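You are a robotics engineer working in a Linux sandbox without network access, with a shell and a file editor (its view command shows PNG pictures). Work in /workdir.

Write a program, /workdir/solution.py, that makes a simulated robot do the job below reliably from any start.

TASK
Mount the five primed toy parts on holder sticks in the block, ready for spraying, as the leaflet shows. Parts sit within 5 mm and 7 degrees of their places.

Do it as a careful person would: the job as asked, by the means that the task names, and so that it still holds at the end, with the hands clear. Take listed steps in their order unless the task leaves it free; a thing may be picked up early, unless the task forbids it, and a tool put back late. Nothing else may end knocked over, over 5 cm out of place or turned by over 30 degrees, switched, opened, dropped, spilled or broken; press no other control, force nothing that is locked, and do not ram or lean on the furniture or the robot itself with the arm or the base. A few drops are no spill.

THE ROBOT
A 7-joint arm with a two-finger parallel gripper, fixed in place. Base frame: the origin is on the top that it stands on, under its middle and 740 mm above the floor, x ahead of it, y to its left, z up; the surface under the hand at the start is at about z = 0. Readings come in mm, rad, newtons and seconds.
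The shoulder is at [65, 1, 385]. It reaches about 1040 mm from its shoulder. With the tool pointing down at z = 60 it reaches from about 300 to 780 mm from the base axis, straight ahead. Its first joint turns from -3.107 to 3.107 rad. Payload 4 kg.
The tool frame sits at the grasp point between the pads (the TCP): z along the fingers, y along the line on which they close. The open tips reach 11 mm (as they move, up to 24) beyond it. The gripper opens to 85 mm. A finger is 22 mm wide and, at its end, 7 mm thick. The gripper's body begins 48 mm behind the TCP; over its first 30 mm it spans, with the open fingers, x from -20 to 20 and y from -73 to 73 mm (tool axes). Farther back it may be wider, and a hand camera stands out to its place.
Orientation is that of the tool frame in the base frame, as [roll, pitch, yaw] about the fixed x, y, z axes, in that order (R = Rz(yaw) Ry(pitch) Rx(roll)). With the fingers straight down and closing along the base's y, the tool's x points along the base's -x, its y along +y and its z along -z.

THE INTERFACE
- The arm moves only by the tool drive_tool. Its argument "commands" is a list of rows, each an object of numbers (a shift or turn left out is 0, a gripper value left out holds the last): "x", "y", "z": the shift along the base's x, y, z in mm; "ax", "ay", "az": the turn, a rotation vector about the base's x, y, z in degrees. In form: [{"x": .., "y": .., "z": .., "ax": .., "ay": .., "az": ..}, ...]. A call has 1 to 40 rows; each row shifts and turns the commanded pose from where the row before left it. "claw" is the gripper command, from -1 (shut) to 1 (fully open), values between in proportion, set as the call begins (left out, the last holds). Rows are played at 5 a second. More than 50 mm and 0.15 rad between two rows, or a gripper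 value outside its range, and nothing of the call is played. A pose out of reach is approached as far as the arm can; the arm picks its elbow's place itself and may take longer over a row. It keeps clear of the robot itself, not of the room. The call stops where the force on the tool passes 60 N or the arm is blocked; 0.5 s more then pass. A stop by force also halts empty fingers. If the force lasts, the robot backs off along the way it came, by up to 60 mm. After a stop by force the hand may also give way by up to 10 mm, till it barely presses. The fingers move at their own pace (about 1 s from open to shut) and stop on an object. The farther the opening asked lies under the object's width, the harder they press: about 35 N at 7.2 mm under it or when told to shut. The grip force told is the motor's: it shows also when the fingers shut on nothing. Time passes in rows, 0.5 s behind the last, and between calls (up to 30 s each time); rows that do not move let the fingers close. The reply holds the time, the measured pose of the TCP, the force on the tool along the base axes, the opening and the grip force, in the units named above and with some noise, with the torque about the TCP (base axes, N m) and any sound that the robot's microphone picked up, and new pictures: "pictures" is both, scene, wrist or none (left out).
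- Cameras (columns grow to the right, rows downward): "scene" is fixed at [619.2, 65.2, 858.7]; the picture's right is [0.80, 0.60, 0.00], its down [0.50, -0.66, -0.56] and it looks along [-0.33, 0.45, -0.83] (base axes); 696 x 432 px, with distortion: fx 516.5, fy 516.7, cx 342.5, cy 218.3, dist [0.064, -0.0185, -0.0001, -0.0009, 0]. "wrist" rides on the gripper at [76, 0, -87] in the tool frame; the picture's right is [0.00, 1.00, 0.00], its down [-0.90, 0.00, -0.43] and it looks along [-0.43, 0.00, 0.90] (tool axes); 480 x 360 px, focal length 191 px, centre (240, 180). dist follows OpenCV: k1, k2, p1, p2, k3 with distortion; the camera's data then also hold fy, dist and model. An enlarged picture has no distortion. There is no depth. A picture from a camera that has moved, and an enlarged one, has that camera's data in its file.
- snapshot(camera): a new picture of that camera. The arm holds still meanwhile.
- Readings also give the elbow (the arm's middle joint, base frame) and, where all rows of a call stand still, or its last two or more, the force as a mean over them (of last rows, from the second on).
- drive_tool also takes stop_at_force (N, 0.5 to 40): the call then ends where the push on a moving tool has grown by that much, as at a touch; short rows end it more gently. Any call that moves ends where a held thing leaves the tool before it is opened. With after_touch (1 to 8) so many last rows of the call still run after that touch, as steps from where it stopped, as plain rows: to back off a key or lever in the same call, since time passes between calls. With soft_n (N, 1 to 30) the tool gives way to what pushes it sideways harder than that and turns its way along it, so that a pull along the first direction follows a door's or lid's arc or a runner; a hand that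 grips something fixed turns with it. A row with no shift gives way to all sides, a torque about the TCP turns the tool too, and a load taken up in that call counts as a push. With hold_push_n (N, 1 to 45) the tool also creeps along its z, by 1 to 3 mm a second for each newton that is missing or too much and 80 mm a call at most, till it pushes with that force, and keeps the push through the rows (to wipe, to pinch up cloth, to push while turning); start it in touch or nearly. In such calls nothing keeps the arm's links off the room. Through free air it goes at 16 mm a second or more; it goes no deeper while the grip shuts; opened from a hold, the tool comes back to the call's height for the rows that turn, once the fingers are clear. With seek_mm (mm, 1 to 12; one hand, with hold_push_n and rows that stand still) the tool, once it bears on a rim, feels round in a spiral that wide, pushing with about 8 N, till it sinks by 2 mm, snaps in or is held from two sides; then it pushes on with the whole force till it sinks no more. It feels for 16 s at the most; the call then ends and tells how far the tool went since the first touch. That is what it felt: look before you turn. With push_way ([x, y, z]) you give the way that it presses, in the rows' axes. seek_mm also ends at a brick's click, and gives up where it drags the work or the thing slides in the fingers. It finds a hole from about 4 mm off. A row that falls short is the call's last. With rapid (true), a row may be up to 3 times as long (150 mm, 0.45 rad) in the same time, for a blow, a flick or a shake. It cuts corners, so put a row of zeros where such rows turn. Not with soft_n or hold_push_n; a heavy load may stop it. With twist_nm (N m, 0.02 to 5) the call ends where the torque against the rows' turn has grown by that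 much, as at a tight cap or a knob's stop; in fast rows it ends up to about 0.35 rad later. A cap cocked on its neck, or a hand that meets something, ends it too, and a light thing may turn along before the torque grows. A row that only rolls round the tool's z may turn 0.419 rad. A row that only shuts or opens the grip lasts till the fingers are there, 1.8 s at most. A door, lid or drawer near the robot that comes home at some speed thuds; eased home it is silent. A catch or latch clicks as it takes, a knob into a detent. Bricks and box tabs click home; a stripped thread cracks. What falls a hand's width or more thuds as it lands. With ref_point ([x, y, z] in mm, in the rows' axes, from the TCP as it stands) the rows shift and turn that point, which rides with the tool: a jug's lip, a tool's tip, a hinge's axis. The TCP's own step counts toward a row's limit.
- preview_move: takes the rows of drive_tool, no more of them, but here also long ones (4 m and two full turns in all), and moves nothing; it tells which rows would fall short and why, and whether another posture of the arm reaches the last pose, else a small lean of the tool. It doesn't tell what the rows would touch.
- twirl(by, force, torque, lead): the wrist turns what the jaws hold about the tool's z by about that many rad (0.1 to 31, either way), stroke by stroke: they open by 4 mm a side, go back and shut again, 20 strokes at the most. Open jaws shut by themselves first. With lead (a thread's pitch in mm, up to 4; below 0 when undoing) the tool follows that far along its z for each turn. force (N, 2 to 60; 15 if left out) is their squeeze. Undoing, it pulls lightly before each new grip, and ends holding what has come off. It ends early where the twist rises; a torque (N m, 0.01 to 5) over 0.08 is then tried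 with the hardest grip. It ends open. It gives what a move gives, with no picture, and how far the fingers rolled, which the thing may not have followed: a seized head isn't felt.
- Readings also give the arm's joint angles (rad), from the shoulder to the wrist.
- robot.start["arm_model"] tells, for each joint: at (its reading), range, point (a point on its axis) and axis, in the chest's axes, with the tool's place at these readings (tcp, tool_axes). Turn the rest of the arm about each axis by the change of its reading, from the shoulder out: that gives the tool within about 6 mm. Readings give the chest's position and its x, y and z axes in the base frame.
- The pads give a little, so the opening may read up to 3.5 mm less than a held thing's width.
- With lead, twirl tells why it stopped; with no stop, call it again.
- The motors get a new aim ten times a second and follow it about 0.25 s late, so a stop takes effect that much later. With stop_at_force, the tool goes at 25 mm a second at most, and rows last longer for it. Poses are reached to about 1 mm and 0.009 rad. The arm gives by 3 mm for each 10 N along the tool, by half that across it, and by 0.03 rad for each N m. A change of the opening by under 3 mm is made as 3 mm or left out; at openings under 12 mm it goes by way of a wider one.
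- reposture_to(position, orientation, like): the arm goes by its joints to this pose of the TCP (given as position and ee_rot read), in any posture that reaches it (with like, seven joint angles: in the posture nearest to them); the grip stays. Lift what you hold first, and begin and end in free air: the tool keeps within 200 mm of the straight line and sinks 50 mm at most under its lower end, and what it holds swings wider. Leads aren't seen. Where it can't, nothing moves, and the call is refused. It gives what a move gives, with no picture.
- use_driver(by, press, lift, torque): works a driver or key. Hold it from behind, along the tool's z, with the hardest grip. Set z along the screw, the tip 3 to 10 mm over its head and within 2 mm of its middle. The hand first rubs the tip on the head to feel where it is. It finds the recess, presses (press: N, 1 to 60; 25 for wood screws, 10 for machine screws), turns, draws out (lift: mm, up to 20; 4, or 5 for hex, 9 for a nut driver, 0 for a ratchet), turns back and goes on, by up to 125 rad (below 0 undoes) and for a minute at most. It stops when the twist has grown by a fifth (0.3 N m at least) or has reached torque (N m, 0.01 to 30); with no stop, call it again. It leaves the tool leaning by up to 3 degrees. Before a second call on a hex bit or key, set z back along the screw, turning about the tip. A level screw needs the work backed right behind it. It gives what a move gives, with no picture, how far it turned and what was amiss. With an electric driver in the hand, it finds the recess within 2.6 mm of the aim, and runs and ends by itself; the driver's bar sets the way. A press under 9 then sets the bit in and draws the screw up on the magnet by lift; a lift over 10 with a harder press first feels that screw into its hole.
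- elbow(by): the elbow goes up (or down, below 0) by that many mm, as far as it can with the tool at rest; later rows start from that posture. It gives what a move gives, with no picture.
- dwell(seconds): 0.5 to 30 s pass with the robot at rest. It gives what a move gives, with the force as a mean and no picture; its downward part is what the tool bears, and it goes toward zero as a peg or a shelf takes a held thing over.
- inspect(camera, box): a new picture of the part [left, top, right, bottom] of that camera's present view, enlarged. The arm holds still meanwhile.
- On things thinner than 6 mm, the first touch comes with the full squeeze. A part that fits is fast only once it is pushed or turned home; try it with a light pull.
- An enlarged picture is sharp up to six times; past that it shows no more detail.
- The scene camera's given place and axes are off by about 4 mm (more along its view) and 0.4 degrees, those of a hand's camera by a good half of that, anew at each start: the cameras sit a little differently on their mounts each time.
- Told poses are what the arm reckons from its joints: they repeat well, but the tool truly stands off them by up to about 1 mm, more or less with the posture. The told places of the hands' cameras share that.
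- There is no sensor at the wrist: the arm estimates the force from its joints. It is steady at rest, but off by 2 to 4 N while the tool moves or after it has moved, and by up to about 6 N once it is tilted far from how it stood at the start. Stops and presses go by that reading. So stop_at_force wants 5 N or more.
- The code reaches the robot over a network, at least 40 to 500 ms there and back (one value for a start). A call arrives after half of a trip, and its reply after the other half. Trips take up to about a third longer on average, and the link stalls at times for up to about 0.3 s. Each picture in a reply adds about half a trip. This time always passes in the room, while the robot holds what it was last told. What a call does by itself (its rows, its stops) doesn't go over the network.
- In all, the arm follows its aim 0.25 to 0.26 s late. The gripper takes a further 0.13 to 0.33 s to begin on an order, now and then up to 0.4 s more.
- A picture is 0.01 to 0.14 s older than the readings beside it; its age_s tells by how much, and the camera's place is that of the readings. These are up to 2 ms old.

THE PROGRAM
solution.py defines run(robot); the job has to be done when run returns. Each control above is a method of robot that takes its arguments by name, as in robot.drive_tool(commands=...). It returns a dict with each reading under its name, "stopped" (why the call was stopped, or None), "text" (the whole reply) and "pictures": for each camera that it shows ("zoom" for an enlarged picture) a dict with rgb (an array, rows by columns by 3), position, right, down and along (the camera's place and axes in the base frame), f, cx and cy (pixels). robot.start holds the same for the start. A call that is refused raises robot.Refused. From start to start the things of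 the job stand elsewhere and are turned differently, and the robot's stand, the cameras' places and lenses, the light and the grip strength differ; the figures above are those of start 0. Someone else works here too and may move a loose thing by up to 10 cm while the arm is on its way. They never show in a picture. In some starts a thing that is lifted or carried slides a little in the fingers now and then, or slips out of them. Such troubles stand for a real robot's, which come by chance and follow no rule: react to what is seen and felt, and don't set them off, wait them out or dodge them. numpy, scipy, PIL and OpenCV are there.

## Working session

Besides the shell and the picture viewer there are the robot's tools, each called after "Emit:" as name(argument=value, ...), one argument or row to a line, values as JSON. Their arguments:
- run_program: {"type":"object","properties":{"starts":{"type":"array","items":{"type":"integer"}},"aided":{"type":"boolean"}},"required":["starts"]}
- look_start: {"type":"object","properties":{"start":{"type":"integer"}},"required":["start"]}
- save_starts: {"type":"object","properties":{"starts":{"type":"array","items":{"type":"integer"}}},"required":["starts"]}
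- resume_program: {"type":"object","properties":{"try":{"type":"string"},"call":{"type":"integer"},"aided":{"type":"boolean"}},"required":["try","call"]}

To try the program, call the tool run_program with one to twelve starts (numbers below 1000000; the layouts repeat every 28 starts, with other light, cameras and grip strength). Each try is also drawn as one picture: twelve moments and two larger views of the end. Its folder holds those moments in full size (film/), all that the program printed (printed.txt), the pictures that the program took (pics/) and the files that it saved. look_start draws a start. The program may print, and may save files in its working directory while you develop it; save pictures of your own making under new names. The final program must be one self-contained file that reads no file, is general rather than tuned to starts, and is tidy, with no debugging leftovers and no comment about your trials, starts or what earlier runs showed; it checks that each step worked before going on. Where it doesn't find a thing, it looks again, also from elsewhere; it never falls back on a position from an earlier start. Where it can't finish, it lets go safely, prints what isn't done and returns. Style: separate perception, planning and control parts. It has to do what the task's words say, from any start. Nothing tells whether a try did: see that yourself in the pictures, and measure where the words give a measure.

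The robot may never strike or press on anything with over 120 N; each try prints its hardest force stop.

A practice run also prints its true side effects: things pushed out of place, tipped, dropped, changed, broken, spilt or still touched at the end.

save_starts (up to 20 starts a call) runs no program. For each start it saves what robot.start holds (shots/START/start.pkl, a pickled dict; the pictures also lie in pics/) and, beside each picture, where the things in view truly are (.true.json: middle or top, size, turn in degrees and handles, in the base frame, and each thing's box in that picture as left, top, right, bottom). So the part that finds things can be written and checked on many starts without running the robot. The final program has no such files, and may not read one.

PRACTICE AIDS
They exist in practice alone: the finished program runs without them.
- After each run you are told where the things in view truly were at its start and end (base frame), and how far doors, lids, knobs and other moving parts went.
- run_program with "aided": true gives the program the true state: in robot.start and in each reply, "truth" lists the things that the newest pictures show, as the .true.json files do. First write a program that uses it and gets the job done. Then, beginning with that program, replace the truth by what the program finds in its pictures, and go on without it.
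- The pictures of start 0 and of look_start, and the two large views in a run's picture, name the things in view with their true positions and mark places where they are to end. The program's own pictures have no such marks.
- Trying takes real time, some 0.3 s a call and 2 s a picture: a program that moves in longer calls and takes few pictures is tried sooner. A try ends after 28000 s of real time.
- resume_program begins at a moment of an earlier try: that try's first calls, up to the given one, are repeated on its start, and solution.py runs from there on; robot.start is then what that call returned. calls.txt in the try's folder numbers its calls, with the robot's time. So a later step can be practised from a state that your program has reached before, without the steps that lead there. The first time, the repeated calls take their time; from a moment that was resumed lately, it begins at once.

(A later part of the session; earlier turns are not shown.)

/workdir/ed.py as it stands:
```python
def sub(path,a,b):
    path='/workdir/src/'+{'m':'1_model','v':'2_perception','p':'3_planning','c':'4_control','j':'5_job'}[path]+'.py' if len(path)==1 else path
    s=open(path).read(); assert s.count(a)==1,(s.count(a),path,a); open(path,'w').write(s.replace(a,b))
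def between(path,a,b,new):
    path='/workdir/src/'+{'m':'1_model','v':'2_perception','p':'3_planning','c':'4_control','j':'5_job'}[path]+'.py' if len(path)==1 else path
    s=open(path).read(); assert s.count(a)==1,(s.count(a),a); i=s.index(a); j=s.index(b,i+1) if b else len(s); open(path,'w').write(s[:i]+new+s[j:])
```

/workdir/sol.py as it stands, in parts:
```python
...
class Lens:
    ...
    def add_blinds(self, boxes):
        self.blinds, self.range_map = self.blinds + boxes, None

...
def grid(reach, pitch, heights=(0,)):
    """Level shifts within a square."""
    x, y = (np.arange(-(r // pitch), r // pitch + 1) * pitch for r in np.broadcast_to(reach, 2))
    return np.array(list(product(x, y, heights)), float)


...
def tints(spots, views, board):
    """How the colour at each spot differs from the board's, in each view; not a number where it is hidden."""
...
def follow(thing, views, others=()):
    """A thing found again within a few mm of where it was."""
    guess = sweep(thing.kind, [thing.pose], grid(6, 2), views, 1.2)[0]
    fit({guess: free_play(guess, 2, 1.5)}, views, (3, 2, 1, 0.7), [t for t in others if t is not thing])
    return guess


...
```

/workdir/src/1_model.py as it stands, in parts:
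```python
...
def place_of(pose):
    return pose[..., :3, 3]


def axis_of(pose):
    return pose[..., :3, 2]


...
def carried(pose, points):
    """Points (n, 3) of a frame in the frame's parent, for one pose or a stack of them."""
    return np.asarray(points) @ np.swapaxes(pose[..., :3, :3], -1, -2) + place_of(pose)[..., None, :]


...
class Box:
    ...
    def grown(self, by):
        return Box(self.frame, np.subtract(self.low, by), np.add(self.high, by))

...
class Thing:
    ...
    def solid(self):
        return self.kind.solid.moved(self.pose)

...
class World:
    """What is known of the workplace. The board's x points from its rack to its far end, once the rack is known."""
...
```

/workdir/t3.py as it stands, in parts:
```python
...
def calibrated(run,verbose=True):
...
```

```bash
cd /workdir; grep -v "joint\|per view" runs/021_start27/log.txt | cut -c1-210 | sed -n 8,175p
```

```text
   42     find_block block@[593.4  -9.6  52. ]t0.0m0.46s2.0  o004_find_block
   52   travel cost 0.3 tilt 12 [ 0.2   0.64  0.04  1.8   0.28  0.6  -1.18]
   56   travel cost 0.4 tilt 17 [ 0.18  0.83 -0.04  1.2   0.29  1.29  0.9 ]
   62   travel cost 0.7 tilt 17 [-0.14  0.48 -0.    1.91 -0.3   0.5  -2.41]
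   70     find_block block@[594.  -10.1  52. ]t0.0m0.46s3.0  o005_find_block
   73    #22 drive_tool t78 [554.7, -22.6, 234.5] open 85.1 F [0.5, -0.1, 0.2]  
   76   travel cost 0.4 tilt 12 [ 0.28  0.44 -0.01  1.46  0.22  1.15 -1.16]
   82     identify_stick short@[439.4 -50.4  26.1]t90.2m0.43s4.0  o008_identify_stick
   84     identify_stick long @[ 446.3 -111.4   26.4]t90.6m0.40s4.0  o009_identify_stick
   86     identify_stick long @[378.7 -43.5  26.6]t90.4m0.47s4.0  o010_identify_stick
   87     identify_stick short@[ 507.  -118.4   25.8]t90.1m0.42s4.0  o011_identify_stick
   88     identify_stick short@[ 514.1 -179.1   26.3]t91.5m0.46s3.3  o012_identify_stick
   90     identify_stick long @[532.4 -25.9  23.1]t89.8m0.30s2.7  o013_identify_stick
   92     identify_stick long @[580.5 -59.3  22.9]t90.3m0.30s2.7  o014_identify_stick
   94     identify_stick long @[595.8 -70.   22.9]t89.9m0.32s2.7  o015_identify_stick
   95     identify_stick long @[567.5 -50.4  23. ]t89.8m0.35s2.8  o016_identify_stick
   99     identify_stick short@[602.4 -74.5  18.8]t82.0m0.18s2.2  o017_identify_stick
  118     identify_part head@[726.4 182.9  28.3]t0.0m0.67s5.3  o018_identify_part
  126     identify_part head@[706.3 264.4  28.2]t0.0m0.67s5.0  o019_identify_part
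  134     identify_part body@[716.9  43.8  29.1]t0.0m0.68s5.5  o020_identify_part
  143     identify_part body@[584.9 209.7  29. ]t0.0m0.62s5.3  o021_identify_part
  153     identify_part head@[909.9 289.9  19. ]t113.8m0.56s3.5  o022_identify_part
  153   stock ['long @[378.7 -43.5  26.6]t90.4m0.47s4.0', 'short@[ 514.1 -179.1   26.3]t91.5m0.46s3.3', 'short@[439.4 -50.4  26.1]t90.2m0.43s4.0', 'long @[ 446.3 -111.4   26.4]t90.6m0.40s4.0', 'long @[567.5 -50
  153 fetch long stick
  161    #35 drive_tool t130 [563.8, 91.4, 360.2] open 25.6 F [-1.5, -1.9, -0.6]  
  165   travel cost 1.0 tilt 30 [-0.69  0.81 -0.01  2.18  1.72 -0.52 -0.31]
  167     gone? False long @[567.5 -50.4  23. ]t89.8m0.35s2.8 [[-0.0, 0.9], [0.3, 0.94]] o023_gone
  176    #47 drive_tool t147 [444.9, -112.3, 39.0] open 7.7 F [0.2, -0.6, 1.4]  
  182 mount 0 
  187    #53 REFUSED reposture_to it found no way there; nothing moved
  194   travel cost 1.1 tilt 60 [ 0.38  1.13 -0.    1.36  1.09  1.28  0.67]
  196     gone? False long @[567.5 -50.4  23. ]t89.8m0.35s2.8 [[0.0, 0.0], [0.32, 0.94]] o026_gone
  212   push True foot-seat [-0.4  0.2  0. ] F [-2.4, -2.0, 1.2]
  218    #69 drive_tool t173 [635.5, -54.9, 105.6] open 25.6 F [-2.8, -1.9, 1.4]  
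  222   book True [-0.1  0.4  0.3] 0.3
  222 PRINT Mounted a long stick.
  222 fetch long stick
  226    #73 drive_tool t179 [626.1, -3.4, 136.1] open 25.6 F [-2.4, -2.9, -1.4]  
  234   travel cost 1.9 tilt 50 [-0.95  1.04  0.01  2.35  1.64 -0.85  0.14]
  236     gone? False long @[567.5 -50.4  23. ]t89.8m0.35s2.8 [[0.04, 0.91], [0.28, 0.93]] o032_gone
  244    #87 drive_tool t200 [376.4, -47.0, 39.9] open 8.0 F [0.1, -0.2, 1.7]  
  251 mount 1 
  259   travel cost 0.5 tilt 41 [ 0.28  0.73 -0.02  2.13  1.85  0.61  0.42]
  272    #104 drive_tool t220 [570.1, -19.9, 131.3] open 8.0 F [-1.9, -1.5, 0.2] stopped in row 4: the force on the tool changed by as much as was aske 
  272   push False foot-seat [ 0.5  0.  23.4] F [-1.9, -1.5, 0.2]
  285   push True foot-seat [ 0.2 -0.5 -0.4] F [-1.1, -0.4, 1.8]
  291    #115 drive_tool t232 [569.5, -20.3, 107.6] open 25.6 F [-2.1, -0.3, 1.9]  
  295   book True [0.  0.3 0.1] 0.2
  295 PRINT Mounted a long stick.
  295 fetch long stick
  296 PRINT Trouble: no long stick can be gripped
  296 survey
  297    #119 drive_tool t237 [539.0, 3.2, 153.1] open 25.6 F [-1.1, -2.1, -1.3]  
  302   travel cost 0.6 tilt 12 [ 0.3   0.44  0.02  1.46  0.21  1.14 -1.16]
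  309   book True [-0.3  0.2  0.6] 0.6
  309   book True [-0.5 -0.2  0.6] 0.1
  311     identify_stick short@[439.3 -50.4  26.1]t90.1m0.44s4.0  o044_identify_stick
  312     identify_stick short@[ 507.1 -118.1   25.6]t90.5m0.43s4.0  o045_identify_stick
  313     identify_stick long @[ 513.8 -179.3   26.2]t90.3m0.49s3.4  o046_identify_stick
  315     identify_stick long @[702.5  76.5  25.4]t87.6m0.08s3.6  o047_identify_stick
  316     identify_stick long @[622.4 149.2  22.1]t85.4m0.07s4.0  o048_identify_stick
  318     identify_stick long @[603.1 -75.1  22.9]t89.5m0.26s2.5  o049_identify_stick
  319     identify_stick long @[ 624.2 -135.5   17.8]t84.6m0.27s3.3  o050_identify_stick
  321     identify_stick short@[692.6  47.   17.7]t84.5m0.08s3.5  o051_identify_stick
  323     identify_stick long @[528.9 -26.9  23.3]t91.0m0.10s2.8  o052_identify_stick
  325     identify_stick short@[606.1  99.7  18.1]t92.3m0.12s2.7  o053_identify_stick
  338     identify_part head@[726.5 183.3  28.1]t0.0m0.70s5.3  o054_identify_part
  345     identify_part head@[706.3 264.5  28.2]t0.0m0.69s5.0  o055_identify_part
  352     identify_part body@[717.  44.  29.]t0.0m0.67s5.5  o056_identify_part
  359     identify_part body@[584.9 209.9  28.9]t0.0m0.61s5.1  o057_identify_part
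  366     identify_part head@[910.1 290.   19. ]t113.5m0.57s3.5  o058_identify_part
  366   stock ['long @[ 513.8 -179.3   26.2]t90.3m0.49s3.4', 'short@[439.3 -50.4  26.1]t90.1m0.44s4.0', 'short@[ 507.1 -118.1   25.6]t90.5m0.43s4.0', 'head@[726.5 183.3  28.1]t0.0m0.70s5.3', 'head@[706.3 264.5 
  366 fetch long stick
  369    #136 drive_tool t287 [564.4, 90.9, 360.9] open 25.6 F [-1.0, -2.4, -1.6]  
  374   travel cost 0.9 tilt 35 [-0.74  0.92  0.01  1.86  2.   -0.7  -0.59]
  382    #148 drive_tool t305 [515.7, -177.5, 39.3] open 7.7 F [0.7, 0.3, 0.2]  
  387 mount 2 
  389    #153 REFUSED reposture_to it found no way there; nothing moved
  404   travel cost 1.0 tilt 56 [-0.59  0.93  0.    2.02 -1.37  1.   -0.23]
  420   push True foot-seat [ 0.1  0.4 -0.6] F [0.4, -0.8, 2.2]
  427    #171 drive_tool t336 [516.8, -1.7, 100.4] open 25.6 F [0.5, -0.8, 2.3]  
  431   book True [-0.1  1.  -0.3] 0.4
  431 PRINT Mounted a long stick.
  431 fetch short stick
  441    #175 drive_tool t346 [492.0, -45.3, 134.2] open 25.6 F [0.6, -0.4, 1.2]  
  447   travel cost 1.4 tilt 30 [-0.57  0.8  -0.03  2.31  1.37 -0.5  -0.05]
  458    #187 drive_tool t366 [436.1, -53.2, 39.3] open 7.7 F [0.5, -1.5, 0.5]  
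  464 mount 0 
  475   travel cost 2.1 tilt 58 [0.49 1.12 0.03 1.48 1.14 1.14 0.6 ]
  489   push True foot-seat [-0.1 -0.1 -0.1] F [-1.2, -1.6, 1.3]
  494    #208 drive_tool t392 [630.1, 0.3, 79.3] open 25.6 F [-1.6, -1.7, 1.0]  
  497   book True [-0.  -0.1 -0.1] 0.1
  497 PRINT Mounted a short stick.
  497 fetch short stick
  502    #212 drive_tool t398 [612.1, 47.9, 110.5] open 25.6 F [-2.3, -2.4, -1.0]  
  508   travel cost 1.8 tilt 50 [-0.83  1.02 -0.01  2.    1.7  -0.87 -0.15]
  517    #225 drive_tool t418 [500.7, -123.9, 38.1] open 7.7 F [-0.3, -0.7, 1.5]  
  523 mount 1 
  530    #231 REFUSED reposture_to it found no way there; nothing moved
  537   travel cost 1.5 tilt 40 [ 0.44  0.97 -0.02  1.52  0.81  1.05  0.73]
  549    #245 drive_tool t442 [575.0, 39.7, 96.9] open 7.7 F [-2.0, -1.5, -1.1] stopped in row 4: the force on the tool changed by as much as was aske 
  549   push False foot-seat [-0.4  0.1 17.2] F [-2.0, -1.5, -1.1]
  560    #253 drive_tool t450 [575.9, 40.1, 96.5] open 7.7 F [-0.8, -1.2, -0.2] stopped in row 5: the force on the tool changed by as much as was aske 
  587    #254 drive_tool t460 [573.9, 51.2, 77.6] open 7.7 F [-3.4, -4.7, 7.5]  the tool went since the first touch: [-1.9, 11.0, 0.0]
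  587   push True foot-seat [-1.4 11.3 -1.9] F [-3.4, -4.7, 7.5]
  597 PRINT Trouble: the seat of the short stick isn't where it was
  597 survey
  605   travel cost 0.4 tilt 12 [ 0.31  0.44  0.03  1.46  0.19  1.14 -1.15]
  626     find_block block@[592.6   1.3  52. ]t0.0m0.49s4.7  o083_find_block
  641   book True [-0.1  0.1  0.6] 1.0
  641   book True [-1.6  1.8  0.5] 2.2
  641   book True [-0.4 -0.3  0.6] 0.2
  641   book True [-0.2 -0.3  0.1] 0.2
  643     identify_stick long @[519.7 183.8   7.3]t91.8m0.09s1.9  o088_identify_stick
  645     identify_stick long @[708.   85.1  22.8]t87.5m0.06s3.8  o089_identify_stick
  646     identify_stick long @[670.8 120.1  24.8]t89.8m0.03s3.8  o090_identify_stick
  648     identify_stick long @[618.6 155.2  21.6]t85.3m0.06s3.7  o091_identify_stick
  650     identify_stick short@[570.6 184.8  22.6]t91.7m0.08s3.6  o092_identify_stick
  651     identify_stick long @[589.2 128.5  20. ]t85.5m0.10s3.2  o093_identify_stick
  653     identify_stick short@[675.2  66.1  22.2]t88.8m0.06s2.9  o094_identify_stick
  655     identify_stick long @[547.  188.1  25.7]t88.5m0.10s3.5  o095_identify_stick
  656     identify_stick long @[621.6 -76.7  22.1]t90.2m0.36s2.4  o096_identify_stick
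  658     identify_stick long @[519.4  -6.4  22.4]t89.8m0.33s2.3  o097_identify_stick
  678     identify_part head@[726.6 183.1  28.2]t0.0m0.71s5.3  o098_identify_part
  684     identify_part head@[706.4 264.6  28.1]t0.0m0.65s5.0  o099_identify_part
  693     identify_part body@[717.1  44.   29. ]t0.0m0.66s5.5  o100_identify_part
  701     identify_part body@[585.  209.9  28.9]t0.0m0.62s5.4  o101_identify_part
  709     identify_part head@[910.3 290.5  18.7]t113.3m0.59s3.5  o102_identify_part
  709   stock ['head@[726.6 183.1  28.2]t0.0m0.71s5.3', 'body@[717.1  44.   29. ]t0.0m0.66s5.5', 'head@[706.4 264.6  28.1]t0.0m0.65s5.0', 'body@[585.  209.9  28.9]t0.0m0.62s5.4', 'head@[910.3 290.5  18.7]t113.3
  709 mount 1 
  719   travel cost 1.2 tilt 39 [ 0.44  1.02 -0.01  1.37  0.68  1.18  0.72]
  732   push True foot-seat [-0.2  0.2  0.2] F [-1.1, -2.0, 1.3]
  736    #291 drive_tool t550 [575.4, 50.5, 80.5] open 25.6 F [-1.3, -1.9, 0.8]  
  738   book True [-0.4  0.4  0.2] 0.9
  738 PRINT Mounted a short stick.
  738 fetch body
  740    #295 drive_tool t554 [575.6, 89.1, 126.8] open 53.8 F [-1.8, -2.9, -0.7]  
  742   travel cost 0.1 tilt 10 [ 0.45  1.03 -0.01  1.24  0.17  0.99  0.75]
  745     identify_part body@[585.4 209.4  29. ]t0.0m0.63s2.0  o109_identify_part
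  752    #307 drive_tool t569 [585.7, 211.7, 40.9] open 39.7 F [-1.0, -1.8, 0.3]  
  757 mount 0 
  760   travel cost 0.1 tilt 10 [ 0.07  0.93 -0.01  1.16  0.15  1.18  0.82]
  773   push True foot-seat [-0.5  0.9 -0.4] F [-0.1, -2.4, 1.0]
  779    #326 drive_tool t587 [634.1, 2.3, 120.9] open 54.4 F [-0.2, -2.4, 0.8]  
  781   book True [-0.7  1.9  0.3] 1.1
  781 PRINT Mounted a body.
  781 fetch body
  783    #330 drive_tool t591 [637.0, 5.9, 180.7] open 54.4 F [0.5, -1.2, -0.3]  
  785   travel cost 0.2 tilt 20 [ 0.22  1.22 -0.03  0.82  0.39  1.22  1.18]
  788     identify_part body@[717.1  43.7  29.1]t0.0m0.76s2.0  o117_identify_part
  793    #341 drive_tool t604 [717.2, 48.1, 41.4] open 40.0 F [-0.6, -1.9, -0.2]  
  799 mount 1 
  803   travel cost 0.8 tilt 20 [ 0.27  0.83 -0.01  1.42  0.37  1.07  0.92]
  817   push True foot-seat [-0.4  0.3  0.4] F [-1.2, -1.6, 1.5]
  821    #361 drive_tool t623 [576.3, 43.6, 122.4] open 54.4 F [-1.1, -1.6, 1.7]  
  823   book True [-0.1  0.4 -0.2] 0.2
  823 PRINT Mounted a body.
  823 fetch head
  825    #365 drive_tool t628 [576.6, 43.5, 182.1] open 58.2 F [-0.2, -2.8, -0.5]  
  828   travel cost 0.2 tilt 10 [ 0.2   1.14 -0.02  0.97 -0.14  0.92  0.92]
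  831     identify_part head@[727.  182.9  28.2]t0.0m0.70s2.0  o125_identify_part
  839    #377 drive_tool t644 [725.7, 180.7, 38.6] open 44.2 F [0.1, -0.7, 1.0]  
  844 mount 0 
  847   travel cost 0.2 tilt 10 [-0.18  0.74 -0.01  1.43 -0.17  0.86  0.98]
  860   push True foot-seat [ 0.5 -0.6 -0.2] F [0.2, -0.5, 1.3]
  864    #395 drive_tool t661 [635.6, -59.3, 156.9] open 58.2 F [0.2, -0.4, 1.5]  
  867   book True [0.9 0.  0.5] 0.4
  867 PRINT Mounted a head.
```

View /workdir/runs/021_start8/o057_find_block.jpg

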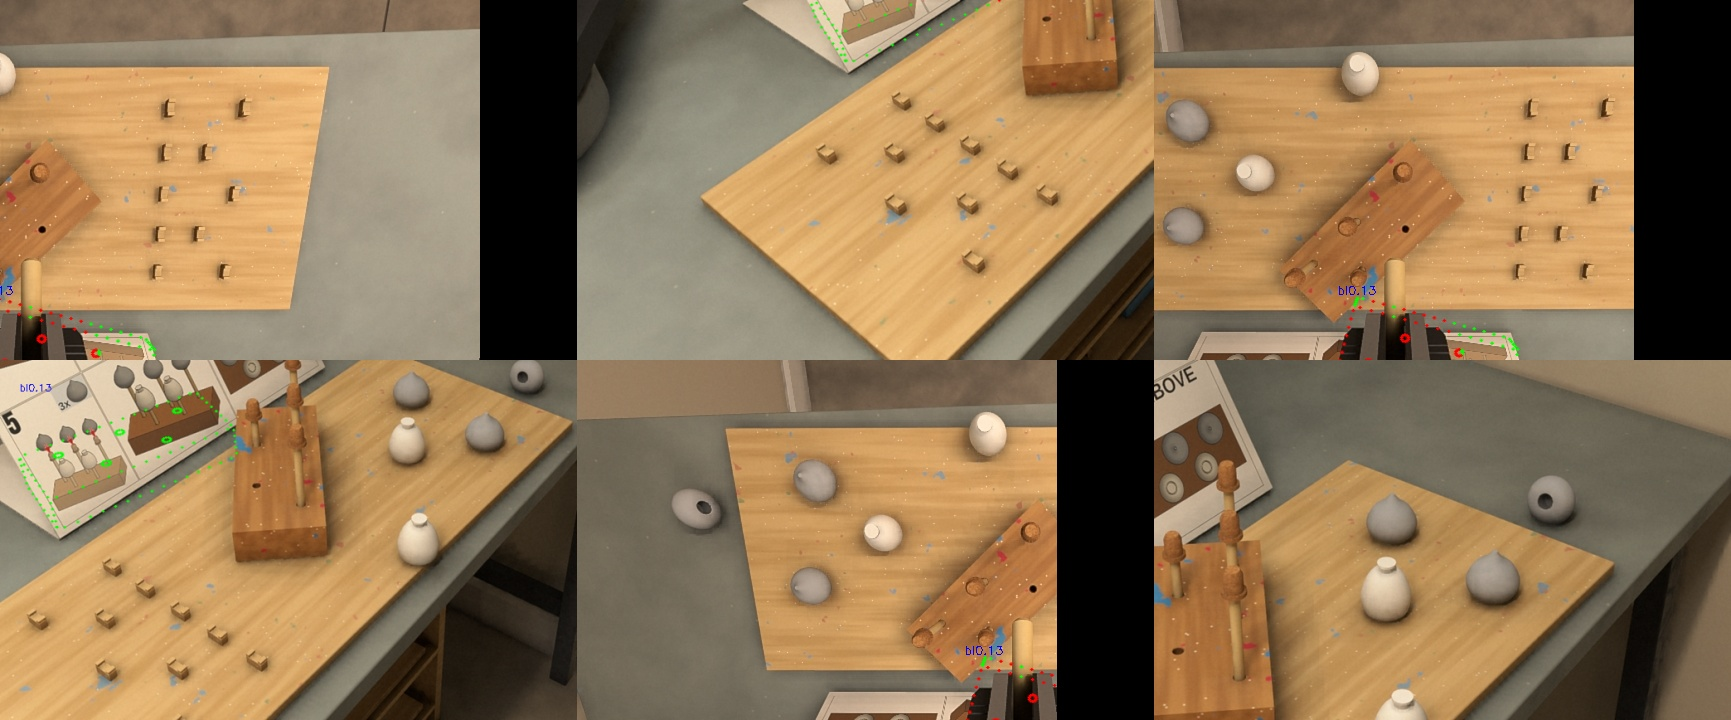

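```bash
cd /workdir; n=$(grep -n "^  867 PRINT Mounted a head" runs/021_start27/log.txt | cut -d: -f1); tail -n +$n runs/021_start27/log.txt | grep -v "identify_stick" | cut -c1-250 | head -90;  grep -v "joint\|per view\|travel\|fetch\|mount \|Mounted\|drive_tool" runs/021_start3/log.txt | cut -c1-150 | head -70
```

```text
  867 PRINT Mounted a head.
  867 fetch head
  869    #399 drive_tool t665 [635.1, -59.0, 216.8] open 58.2 F [0.3, -1.5, -0.6]  
  870   travel cost 0.2 tilt 10 [ 0.32  1.15 -0.04  0.94 -0.1   0.92  0.77]
  873     follow head@[706.8 264.5  28.2]t0.2m0.66s2.0 moved [ 0.4 -0.1  0.1] 0.2deg per view [[0.63, 1.0], [0.69, 1.0]] o132_follow
  874     identify_part head@[706.8 264.5  28.2]t0.0m0.65s2.0  o133_identify_part
  882    #410 drive_tool t680 [706.6, 262.3, 40.0] open 44.8 F [0.0, -1.4, 1.7]  
  888     find_held head@[707.5 264.6  93.2]t0.6m0.52s1.5 moved [ 0.6 -0.3 -0.2] 0.3deg per view [[0.57, 0.9], [0.45, 0.63]] o134_find_held
  888 mount 1 
  895   travel cost 0.7 tilt 10 [ 0.05  0.62  0.02  1.69  0.16  0.7  -0.85]
  898     find_held head@[579.8 -15.6 200.3]t0.4m0.62s1.4 moved [ 0.3  0.4 -0.9] 0.5deg per view [[0.59, 0.86], [0.68, 0.55]] o135_find_held
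  898     joint head@[579.7 -15.5 199.8]t0.5m0.68s1.4 d[ 0.   0.  -0.5]0.2 | block@[592.4   0.7  51.9]t0.1m0.57s0.9 d[-0.1 -0.1 -0.2]0.0 | scene d[0.2 0.6 0.5]0.0 | long @[578.6 -15.2 102.2]t1.9m0.61s1.2 d[ 0.   0.2 -0.3]0.3 o136_joint
  902     joint head@[578.1 -14.  171.2]t0.5m0.67s1.4 d[-0.3 -0.   0.4]0.1 | block@[592.4   0.7  51.9]t0.1m0.61s0.9 d[ 0.1  0.  -0. ]0.0 | scene d[0.3 0.6 0.4]0.0 | long @[578.6 -15.4 102.2]t1.7m0.68s0.9 d[ 0.1  0.2 -0. ]0.3 o137_joint
  909   push True foot-seat [-0.3  1.1  0.4] F [-0.5, -0.7, 0.0]
  911     find_held head@[579.7 -16.3 146.9]t0.4m0.72s1.3 moved [0.  0.2 0.2] 0.1deg per view [[0.65, 0.87], [0.84, 0.48]] o138_find_held
  913    #430 drive_tool t703 [578.3, -15.4, 158.4] open 58.2 F [-0.6, -1.7, -0.4]  
  916     follow head@[579.5 -17.  146.6]t0.3m0.67s2.0 moved [-0.5  0.4  0.7] 0.3deg per view [[0.63, 1.0], [0.71, 1.0]] o139_follow
  916   book True [-0.5  0.4  0.7] 0.3
  916 PRINT Mounted a head.
  916 fetch head
  918    #434 drive_tool t708 [578.6, -16.0, 218.3] open 58.2 F [-0.9, -1.9, -0.1]  
  923   travel cost 2.7 tilt 50 [ 0.13  1.52  0.    0.45 -0.96  0.72  1.39]
  926     follow head@[910.  288.2  19.9]t113.4m0.53s1.9 moved [-0.3 -2.3  1.2] 1.8deg per view [[0.55, 1.0], [0.52, 0.86]] o140_follow
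  927     identify_part head@[910.  288.1  20.1]t113.1m0.54s1.8  o141_identify_part
  934    #446 drive_tool t728 [903.9, 280.7, 27.0] open 43.2 F [-0.3, -1.2, 0.2]  
  940     find_held head@[910.2 289.4  84.4]t112.8m0.61s0.9 moved [ 0.1 -0.2 -0.6] 0.6deg per view [[0.6, 0.82], [0.32, 0.1]] o142_find_held
  940 set_down 
  942    #451 REFUSED reposture_to it found no way there; nothing moved
  954   travel cost 3.0 tilt 51 [ 0.58  1.32 -0.05  0.92 -2.29 -1.44  0.71]
  958     find_held head@[645.1 127.4  89.3]t111.7m0.76s1.5 moved [-0.1  0.5  0.1] 0.5deg per view [[0.78, 0.79], [0.75, 0.76]] o143_find_held
  963    #462 drive_tool t751 [643.5, 135.0, 40.5] open 57.9 F [-1.9, -1.8, 0.6]  
  964 fetch head
  967    #464 drive_tool t755 [643.2, 135.3, 100.5] open 57.9 F [-2.3, -1.4, -1.9]  
  973   travel cost 1.3 tilt 20 [ 0.01  1.06 -0.04  1.23 -0.39  0.95  1.97]
  975     follow head@[647.  127.3  31.8]t112.2m0.83s1.2 moved [ 2.1  1.3 -1.6] 0.7deg per view [[0.86, 1.0], [0.12, 1.0]] o144_follow
  976     identify_part head@[647.  127.3  31.7]t112.2m0.82s1.2  o145_identify_part
  983    #477 drive_tool t777 [647.7, 124.3, 39.3] open 43.2 F [0.9, -0.7, 0.9]  
  989     find_held head@[647.2 127.6  97. ]t111.6m0.71s1.3 moved [0.5 0.4 0.4] 0.8deg per view [[0.66, 0.75], [0.77, 0.51]] o146_find_held
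  989 mount 2 
 1002   travel cost 4.4 tilt 92 [-0.87  1.45 -0.25  2.35 -1.87  1.53  0.7 ]
 1005     find_held head@[522.7  23.4 204.8]t0.3m0.72s1.4 moved [0.2 1.1 0.5] 0.2deg per view [[0.72, 0.73], [0.71, 0.67]] o147_find_held
 1005     joint head@[522.8  23.1 204.6]t0.1m0.73s1.4 d[ 0.  -0.2 -0.2]0.3 | block@[592.4   0.6  52.1]t0.1m0.63s0.6 d[-0.1 -0.1  0.2]0.0 | scene d[0.2 0.4 0.3]0.0 | long @[522.2  23.3 101.4]t0.2m0.68s1.1 d[ 0.4  0.3 -1.2]0.4 o148_joint
 1008     joint head@[521.9  23.1 170.3]t0.3m0.63s1.4 d[ 0.  -0.3  0.3]0.0 | block@[592.3   1.   51.8]t0.1m0.56s0.6 d[-0.1  0.5 -0.3]0.1 | scene d[0.2 0.3 0.2]0.0 | long @[522.2  23.3 101.6]t0.3m0.67s1.0 d[-0.1 -0.1  0.2]0.1 o149_joint
 1013   push True foot-seat [0.2 0.6 0.3] F [-1.7, -1.8, 2.2]
 1015     find_held head@[522.1  23.4 146.6]t0.8m0.59s1.4 moved [-0.3  0.3 -0.1] 0.7deg per view [[0.48, 0.76], [0.71, 0.67]] o150_find_held
 1018    #497 drive_tool t806 [515.1, 18.2, 146.6] open 57.9 F [-1.8, -1.9, 2.4]  
 1021     follow head@[521.7  23.2 145.8]t0.7m0.79s1.2 moved [-0.4  0.7 -0.1] 0.7deg per view [[0.76, 1.0], [0.77, 0.34]] o151_follow
 1021   book True [-0.4  0.7 -0.1] 0.7
 1021 PRINT Mounted a head.
 1021 survey
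 1022    #501 drive_tool t810 [514.9, 17.8, 206.5] open 57.9 F [-1.2, -0.8, -0.5]  
 1027   travel cost 0.9 tilt 12 [ 0.31  0.44  0.03  1.46  0.19  1.14 -1.15]
 1033     follow body@[632.8   2.8 109.6]t1.8m0.74s1.7 moved [-1.1  3.   0.8] 1.8deg per view [[0.75, 1.0], [0.54, 1.0]] o152_follow
 1033   book True [-1.1  3.   0.8] 1.8
 1033     follow body@[576.   39.2 109.6]t0.2m0.70s1.7 moved [-0.2 -0.1  0.8] 0.2deg per view [[0.72, 1.0], [0.48, 1.0]] o153_follow
 1033   book True [-0.2 -0.1  0.8] 0.2
 1033     follow head@[638.1 -57.3 146.4]t0.3m0.69s2.0 moved [ 0.3 -1.   0.7] 0.3deg per view [[0.62, 1.0], [0.77, 1.0]] o154_follow
 1033   book True [ 0.3 -1.   0.7] 0.3
 1033     follow head@[578.7 -11.9 146.5]t1.8m0.72s2.0 moved [-1.4  4.9  0.7] 1.8deg per view [[0.68, 1.0], [0.76, 1.0]] o155_follow
 1033   book False [-1.4  4.9  0.7] 1.8
 1033     follow head@[521.5  22.  146.7]t0.1m0.63s2.0 moved [-0.9 -1.   0.8] 0.1deg per view [[0.62, 1.0], [0.64, 1.0]] o156_follow
 1033   book True [-0.9 -1.   0.8] 0.1
 1037   stock ['head@[578.7 -11.9 146.5]t1.8m0.72s2.0'] [('long ', 0), ('long ', 1), ('long ', 2), ('short', 0), ('short', 1), ('body', 0), ('body', 1), ('head', 0), ('head', 2)]
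 1037 fetch head
 1040    #513 drive_tool t827 [563.8, 90.8, 360.9] open 57.9 F [-1.2, -2.1, -0.1]  
 1041   travel cost 0.6 tilt 10 [ 0.04  0.62  0.    1.7   0.17  0.7  -0.82]
 1043     follow head@[578.6 -12.1 146.5]t2.4m0.72s1.8 moved [-0.1 -0.3  0. ] 0.5deg per view [[0.67, 1.0], [0.78, 0.83]] o158_follow
 1051    #524 drive_tool t840 [577.0, -11.5, 153.8] open 44.8 F [0.2, -1.2, 0.9]  
 1059     find_held head@[579.7 -11.6 212. ]t4.9m0.69s1.2 moved [-0.3 -0.7 -0.3] 2.7deg per view [[0.58, 0.8], [0.9, 0.44]] o159_find_held
 1059 mount 1 
 1061   travel cost 1.2 tilt 6 [ 0.    0.63  0.02  1.66  0.04  0.74 -0.68]
 1064     find_held head@[580.5 -15.7 201.2]t0.4m0.63s1.2 moved [0.1 0.  0. ] 0.3deg per view [[0.5, 0.81], [0.87, 0.42]] o160_find_held
 1064     joint head@[580.4 -15.7 200.8]t0.8m0.70s1.2 d[-0.  -0.1 -0.4]0.5 | block@[592.3   0.9  51.8]t0.1m0.59s0.9 d[-0.3 -0.5  0. ]0.1 | scene d[0.  0.5 0.4]0.0 | long @[578.2 -15.6 102.1]t1.3m0.59s1.4 d[-0.9 -0.3  0.3]1.3 o161_joint
 1067     joint head@[577.3 -14.5 170.7]t0.9m0.68s1.2 d[-0.2  0.5  0.2]0.8 | block@[592.3   1.2  51.7]t0.1m0.61s0.9 d[ 0.   0.3 -0.2]0.1 | scene d[-0.1  0.4  0.4]0.0 | long @[578.2 -15.4 102.1]t1.4m0.65s1.0 d[ 0.2  0.1 -0. ]0.2 o162_joint
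 1074   push True foot-seat [-0.2  0.2  0.7] F [-0.6, -1.3, 3.2]
 1077     find_held head@[579.6 -16.9 146.9]t1.0m0.68s1.2 moved [ 0.1 -0.3  0.1] 0.6deg per view [[0.62, 0.79], [0.79, 0.39]] o163_find_held
 1080    #543 drive_tool t858 [577.9, -16.3, 154.5] open 57.9 F [-0.8, -1.0, 2.0]  
 1083     follow head@[579.  -13.5 146.5]t1.1m0.74s1.8 moved [-0.8  3.4  0.9] 1.1deg per view [[0.71, 1.0], [0.78, 0.83]] o164_follow
 1083   book False [-0.8  3.4  0.9] 1.1
 1083 PRINT Trouble: the head sits askew
 1083 survey
 1083    #547 drive_tool t861 [577.8, -16.3, 214.3] open 57.9 F [0.7, -1.5, -1.5]  
 1085   travel cost 0.2 tilt 12 [ 0.32  0.44  0.04  1.46  0.2   1.14 -1.15]
 1091     follow long @[579.7 -12.1 100.9]t0.3m0.19s1.6 moved [-0.4  4.4 -0.7] 0.3deg per view [[0.01, 0.8], [0.38, 0.81]] o165_follow
 1092     follow body@[632.8   3.  109.4]t1.9m0.71s1.7 moved [-1.1  3.2  0.8] 1.9deg per view [[0.7, 1.0], [0.54, 1.0]] o166_follow
 1092   book True [-1.1  3.2  0.8] 1.9
 1092     follow body@[576.1  39.4 109.4]t0.2m0.60s2.0 moved [-0.1 -0.1  0.7] 0.2deg per view [[0.74, 1.0], [0.46, 1.0]] o167_follow
 1092   book True [-0.1 -0.1  0.7] 0.2
 1092     follow head@[638.2 -57.  146.2]t0.2m0.71s2.0 moved [ 0.3 -0.8  0.6] 0.2deg per view [[0.64, 1.0], [0.77, 1.0]] o168_follow
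 1092   book True [ 0.3 -0.8  0.6] 0.2
    0 survey
    0 get_bearings
   11     find_board board@[548.2  -6.6  15.5]t0.2m0.66s0.9  o001_find_board
   50     find_leaflet leafl@[ 418.8 -163.9    7.4]t1.4m0.72s1.7  o003_find_leaflet
   57     find_block block@[506.9 -43.5  52. ]t0.0m0.41s2.0  o004_find_block
   86     find_block block@[504.  -43.7  52. ]t0.0m0.22s3.0  o005_find_block
   98     identify_stick short@[ 649.3 -163.9   22.8]t87.1m0.44s4.0  o008_identify_stick
  101     identify_stick long @[ 642.2 -224.7   23.1]t87.8m0.44s4.0  o009_identify_stick
  103     identify_stick long @[778.4 -88.5  23.8]t88.2m0.41s3.3  o010_identify_stick
  105     identify_stick short@[717.6 -95.7  23. ]t87.3m0.41s3.8  o011_identify_stick
  106     identify_stick long @[ 711.1 -156.    25.4]t90.3m0.42s3.6  o012_identify_stick
  118     identify_part head@[617.5  98.1  28.5]t0.0m0.64s5.3  o013_identify_part
  124     identify_part body@[380.6 391.   19.9]t105.7m0.81s3.0  o014_identify_part
  132     identify_part head@[516.3 234.6  28.3]t0.0m0.54s5.0  o015_identify_part
  140     identify_part body@[301.6 181.7  28.9]t0.0m0.69s3.2  o016_identify_part
  147     identify_part head@[368.1 292.1  28. ]t0.0m0.47s3.0  o017_identify_part
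  147   stock ['long @[ 642.2 -224.7   23.1]t87.8m0.44s4.0', 'short@[ 649.3 -163.9   22.8]t87.1m0.44s4.0', 'long @[ 711.1 -156.    25.4]t90.3m0.42s3.6
  201   push True foot-seat [-0.4 -0.   0.9] F [2.3, 3.4, -0.3]
  209   book True [-0.1  0.5  0.4] 0.1
  265   push True foot-seat [ 0.1 -0.2  0.8] F [3.4, 3.0, 1.0]
  271   book True [-1.  -1.4  0.5] 1.6
  328   push True foot-seat [ 0.3 -0.1  0.5] F [3.8, 3.6, -0.3]
  335   book True [ 0.9 -0.6  0.4] 1.5
  364     gone? False head@[368.1 292.1  28. ]t0.0m0.47s3.0 [[0.0, 0.0], [0.35, 1.0]] o039_gone
  393   push True foot-seat [ 0.6  0.3 -0.2] F [1.8, 1.5, -1.8]
  400   book True [-0.  -0.1  0.2] 0.2
  450   push True foot-seat [-0.1  0.8  0.3] F [2.9, 2.1, -1.0]
  458   book True [-0.2 -0.4  0.2] 0.1
  470     identify_part body@[301.9 181.6  28.8]t0.0m0.74s1.7  o055_identify_part
  496   push True foot-seat [-0.6  0.7  0. ] F [0.1, 0.5, -0.3]
  501   book True [1.1 0.4 0.6] 0.2
  509     identify_part body@[380.  391.4  19.2]t106.1m0.81s1.8  o063_identify_part
  520    #264 REFUSED reposture_to it found no way there; nothing moved
  523    #266 REFUSED reposture_to it found no way there; nothing moved
  542   push True foot-seat [ 0.5 -0.9 -0.3] F [2.5, 2.4, -1.8]
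  547   book True [ 0.7 -0.7 -0.2] 0.1
  556     identify_part head@[617.2  98.2  28. ]t0.0m0.79s1.8  o071_identify_part
  568    #304 REFUSED reposture_to it found no way there; nothing moved
  570    #306 REFUSED reposture_to it found no way there; nothing moved
  588   push True foot-seat [ 0.3  0.6 -0.3] F [0.7, 1.0, 1.5]
  594   book True [-0.2  1.3  0.3] 0.6
  600     identify_part head@[515.9 234.8  27.9]t0.0m0.76s1.5  o079_identify_part
  624   push True foot-seat [-0.1 -0.1 -0.3] F [0.1, 1.0, -0.1]
  631   book True [-0.2  0.1  0.2] 0.1
  636     identify_part head@[367.9 291.9  27.9]t0.0m0.70s2.0  o087_identify_part
  660   push True foot-seat [ 0.1 -0.1  0.1] F [0.3, 1.0, -0.4]
  666   book True [-0.6  0.7  0.5] 0.3
  666 survey
  672   book True [1.  0.1 0.9] 0.6
  672   book True [ 0.6 -0.5  1.2] 0.7
  672   book True [0.1 0.6 0.6] 0.3
  672   book True [0.8 0.1 1.1] 0.6
  672   book True [0.4 0.4 1.2] 0.6
  674   stock [] [('long ', 0), ('long ', 1), ('long ', 2), ('short', 0), ('short', 1), ('body', 0), ('body', 1), ('head', 0), ('head', 1), ('head', 2
  674 wind_up
  674 PRINT All five parts are mounted.
```

```bash
cd /workdir; cat t3.py | head -60; ls runs/021_start27/pics | head -5; ls runs/021_start27/pics | wc -l; cat runs/021_start27/pics/$(ls runs/021_start27/pics | grep json | sed -n 20p); cat runs/021_start27/calls.txt | sed -n 20,36p | cut -c1-200
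```

```text
from viz import *
import sys,time,glob
from toff import truth_of,world_of
def calibrated(run,verbose=True):
    log,cams=load_log(run); n=int(run.split('start')[1])%28; tw=world_of(truth_of(n))
    V=lambda tag,cam=None:[e['view'] for e in log if e['tag'] in tag and cam in (None,e['cam'])]
    b=find_board(V(['over'],'scene')); k=find_block(V(['over'],'scene'),b)
    k=best_fit([k],V(['cal']),(15,8,4,2))
    cv=V(['cal'])
    fit({k:ON_THE_LEVEL,cams['wrist']:Play((2.5,2.5,3.5),(.3,.3,.3))},cv,(4,3,2,1,1,.7))
    fit({k:FIXED,b:ON_THE_LEVEL},V(['over','tile'],'wrist'),(12,6,3,2))
    fit({k:FIXED,b:Play((2,2,0),(0,0,.3)),cams['scene']:Play((4,4,6),(.4,.4,.4))},V(['over','block','tile'],'scene'),(15,10,6,3,2,1,1))
    if verbose:
        print(run,'block',place_of(k.pose)-place_of(tw.block.pose),np.degrees(pose_error(k.pose,tw.block.pose)[1][2]).round(2),'match',[round(float(match_of(k,[v])[0]),2) for v in cv+V(['block'])])
        for c in cams.values(): print('   ',c.name,place_of(c.pose),np.degrees(pose_error(np.eye(4),c.pose)[1]))
        d=[]
        for v in cv+V(['block']):
            t=Thing(BLOCK,k.pose.copy()); fit({t:Play((5,5,5),(0,0,2))},[v],(2,1,1)); d.append((place_of(t.pose)-place_of(k.pose)).round(1).tolist())
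        print('    per view',d)
    return log,cams,b,k,tw,V
if __name__=='__main__':
  for run in sys.argv[1:]:
    log,cams,b,k,tw,V=calibrated(run)
    l=find_leaflet(V(['over']),b); fit({l:Play((15,15,10),(5,5,10))},V(['over']),(10,6,3,2)); print('    leaflet',l.middle,np.degrees(Rotation.from_matrix(l.pose[:3,:3]).as_euler('xyz')),l.match)
  mont([draw(v,[k]) for v in V(['cal','block'])][:4]+[draw(v,[l,b]) for v in V(['over'])],3,'my/o.png')
000_scene.json
000_scene.png
000_wrist.json
000_wrist.png
002_scene.json
532
{"position": [453.1, -647.9, 623.8], "right": [0.9672, -0.2538, 0.0], "down": [-0.1487, -0.5665, -0.8105], "along": [0.2057, 0.784, -0.5857], "f": 3043.4, "cx": 99.0, "cy": 68.7, "age_s": 0.065}20 69.0 s reposture_to
21 69.2 s inspect
22 77.7 s drive_tool
23 82.5 s reposture_to
24 82.7 s inspect
25 83.0 s inspect
26 83.4 s inspect
27 83.7 s inspect
28 84.1 s inspect
29 84.4 s inspect
30 101.9 s inspect
31 106.7 s inspect
32 111.4 s inspect
33 115.9 s inspect
34 120.5 s inspect
35 129.9 s drive_tool
36 134.8 s reposture_to
```

View /workdir/runs/021_start27/o012_identify_stick.jpg

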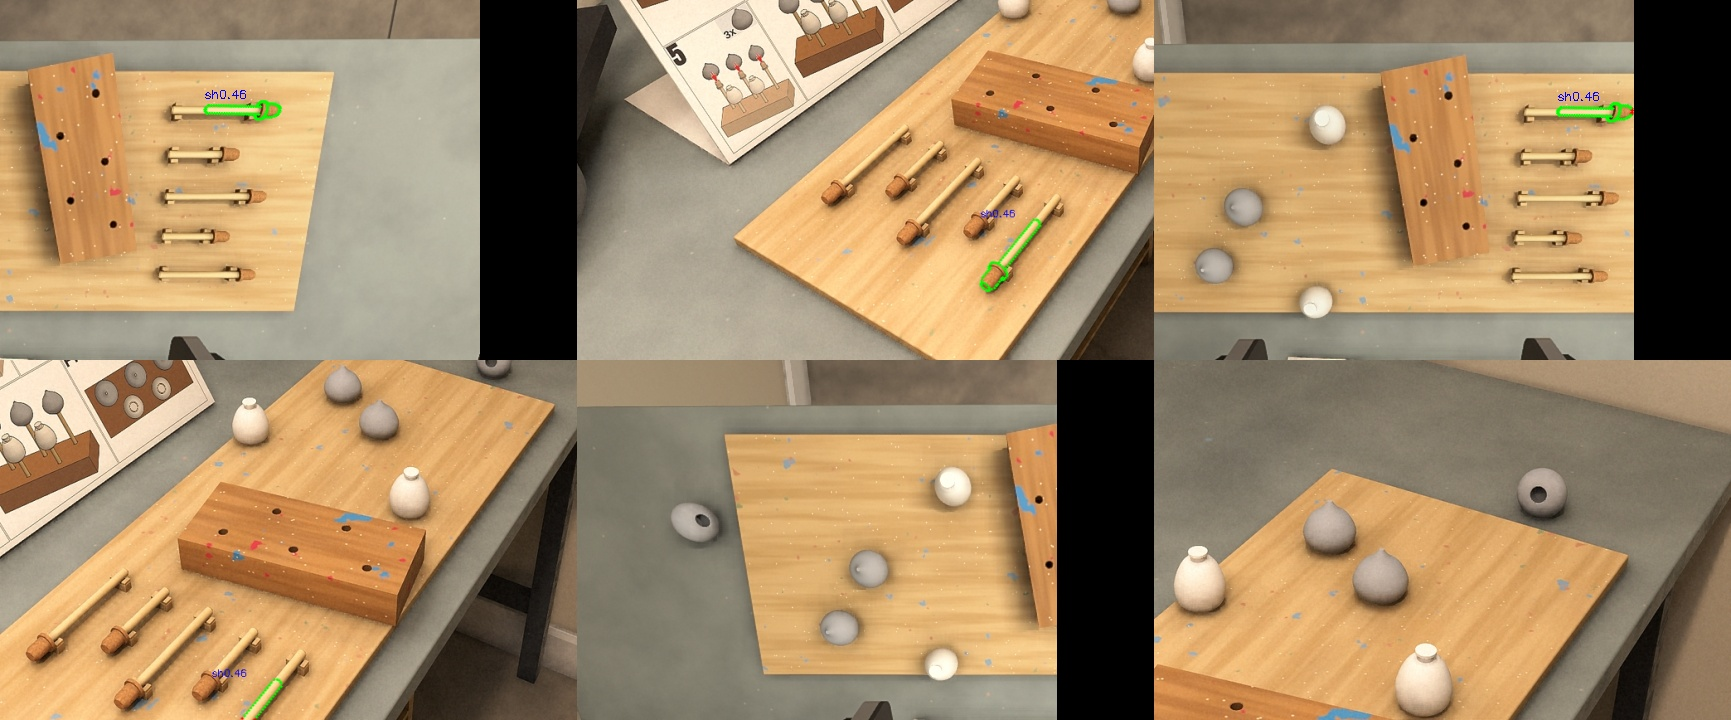

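```bash
cd /workdir; export OMP_NUM_THREADS=1 OPENBLAS_NUM_THREADS=1; cat > my/d3.py <<'EOF'
import sys; sys.path.insert(0,'/workdir')
from t3 import *
for run in sys.argv[1:]:
    log,cams,b,k,tw,V=calibrated(run,False); w=World(b,block=k); views=V(['tile'])
    for v in views: v.add_blinds([k.solid.grown(-1)])
    print(run, 'block tint',np.nanmedian(tints(carried(k.pose,grid((90,30),15))+UP*1.5,views,b),(0,1)))
    for t in tw.loose:
        if t.kind in STICKS:
            s=follow(t,views); ax=axis_of(s.pose); top=place_of(s.pose)+ax*s.kind.length
            T=lambda d:np.nanmedian(tints(top-np.outer(d,ax),views,b),1)
            with np.errstate(all='ignore'):
                f=lambda d:np.nanmean(T(d),0)
                print('  ',s.kind.name[:5],round(s.match,2),'cork',f(np.arange(4,15,2.)),'rod',f(np.arange(34,64,3.)),'ext',f(np.arange(86,116,3.)))
EOF
python3 -W ignore my/d3.py runs/014_start3 runs/015_start12 runs/015_start6 runs/015_start8 runs/015_start27 runs/014_start26
```

```text
Traceback (most recent call last):
  File "/workdir/my/d3.py", line 4, in <module>
    log,cams,b,k,tw,V=calibrated(run,False); w=World(b,block=k); views=V(['tile'])
                      ~~~~~~~~~~^^^^^^^^^^^
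  File "/workdir/t3.py", line 5, in calibrated
    log,cams=load_log(run); n=int(run.split('start')[1])%28; tw=world_of(truth_of(n))
                                                                ~~~~~~~~^^^^^^^^^^^^^
  File "/workdir/toff.py", line 18, in world_of
    w.leaflet=find_leaflet([View(s['pictures']['scene'],Camera('scene'))],w.board)
                                 ~^^^^^^^^^^^^
TypeError: 'NoneType' object is not subscriptable
```

```bash
cd /workdir; export OMP_NUM_THREADS=1 OPENBLAS_NUM_THREADS=1; sed -i 's/^    else:\n        w.leaflet=find/XX/' toff.py; python3 - <<'EOF'
from ed import *
sub('toff.py',"    else:\n        w.leaflet=find","    elif s:\n        w.leaflet=find")
EOF
python3 -W ignore my/d3.py runs/014_start3 runs/015_start12 runs/015_start6 runs/015_start8 runs/015_start27 runs/014_start26
```

```text
runs/014_start3 block tint [-0.11  0.17  0.13]
   long  0.45 cork [-0.1   0.2   0.15] rod [ 0.1  -0.1  -0.07] ext [ 0.09 -0.08 -0.06]
   long  0.46 cork [-0.11  0.21  0.16] rod [ 0.1  -0.1  -0.06] ext [ 0.08 -0.08 -0.05]
   long  0.46 cork [-0.09  0.2   0.15] rod [ 0.11 -0.11 -0.08] ext [ 0.09 -0.09 -0.05]
   short 0.45 cork [-0.12  0.21  0.15] rod [ 0.09 -0.09 -0.06] ext [ 0.03 -0.01 -0.01]
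   short 0.45 cork [-0.11  0.21  0.15] rod [ 0.09 -0.09 -0.05] ext [ 0.03 -0.01 -0.02]
runs/015_start12 block tint [-0.12  0.18  0.15]
   long  0.53 cork [-0.11  0.21  0.17] rod [ 0.09 -0.14 -0.1 ] ext [ 0.08 -0.12 -0.07]
   long  0.49 cork [-0.09  0.21  0.17] rod [ 0.1  -0.15 -0.1 ] ext [ 0.07 -0.1  -0.05]
   long  0.47 cork [-0.09  0.21  0.17] rod [ 0.1  -0.15 -0.1 ] ext [ 0.07 -0.1  -0.05]
   short 0.48 cork [-0.11  0.22  0.17] rod [ 0.08 -0.12 -0.07] ext [ 0.02 -0.01 -0.01]
   short 0.47 cork [-0.1   0.21  0.17] rod [ 0.08 -0.11 -0.06] ext [ 0.01 -0.   -0.01]
runs/015_start6 block tint [-0.1   0.18  0.13]
   long  0.39 cork [-0.1   0.2   0.15] rod [ 0.11 -0.08 -0.06] ext [ 0.08 -0.06 -0.04]
   long  0.37 cork [-0.09  0.2   0.15] rod [ 0.1  -0.07 -0.05] ext [ 0.07 -0.05 -0.03]
   long  0.4 cork [-0.08  0.2   0.15] rod [ 0.12 -0.08 -0.06] ext [ 0.12 -0.07 -0.05]
   short 0.39 cork [-0.1   0.21  0.16] rod [ 0.09 -0.06 -0.04] ext [ 0.05 -0.01 -0.01]
   short 0.39 cork [-0.1   0.21  0.15] rod [ 0.1  -0.06 -0.04] ext [-0.02  0.   -0.01]
runs/015_start8 block tint [-0.11  0.18  0.14]
   long  0.49 cork [-0.1   0.21  0.16] rod [ 0.11 -0.08 -0.06] ext [ 0.08 -0.06 -0.03]
   long  0.52 cork [-0.1   0.21  0.16] rod [ 0.1  -0.08 -0.05] ext [ 0.07 -0.05 -0.02]
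   long  0.5 cork [-0.09  0.21  0.15] rod [ 0.09 -0.07 -0.05] ext [ 0.05 -0.04 -0.01]
   short 0.48 cork [-0.11  0.21  0.15] rod [ 0.08 -0.06 -0.03] ext [0.02 0.   0.  ]
   short 0.46 cork [-0.1   0.21  0.15] rod [ 0.07 -0.05 -0.02] ext [0.01 0.   0.  ]
runs/015_start27 block tint [-0.09  0.18  0.15]
   long  0.41 cork [-0.1   0.22  0.18] rod [ 0.1  -0.14 -0.1 ] ext [ 0.08 -0.1  -0.07]
   long  0.37 cork [-0.09  0.21  0.18] rod [ 0.1  -0.13 -0.1 ] ext [ 0.08 -0.1  -0.06]
   long  0.4 cork [-0.08  0.21  0.17] rod [ 0.1  -0.13 -0.1 ] ext [ 0.08 -0.1  -0.06]
   short 0.4 cork [-0.1   0.22  0.18] rod [ 0.09 -0.1  -0.07] ext [0.   0.01 0.  ]
   short 0.39 cork [-0.1   0.22  0.18] rod [ 0.08 -0.1  -0.06] ext [-0.03  0.02  0.01]
runs/014_start26 block tint [-0.09  0.17  0.13]
   long  0.49 cork [-0.1   0.21  0.17] rod [ 0.11 -0.09 -0.05] ext [ 0.11 -0.08 -0.04]
   long  0.42 cork [-0.08  0.2   0.16] rod [ 0.11 -0.1  -0.06] ext [ 0.09 -0.07 -0.03]
   long  0.43 cork [-0.09  0.2   0.16] rod [ 0.11 -0.09 -0.07] ext [ 0.1  -0.08 -0.05]
   short 0.44 cork [-0.09  0.2   0.16] rod [ 0.09 -0.07 -0.04] ext [ 0.01 -0.01 -0.01]
   short 0.4 cork [-0.11  0.2   0.16] rod [ 0.1  -0.08 -0.05] ext [-0.06  0.02 -0.01]
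```

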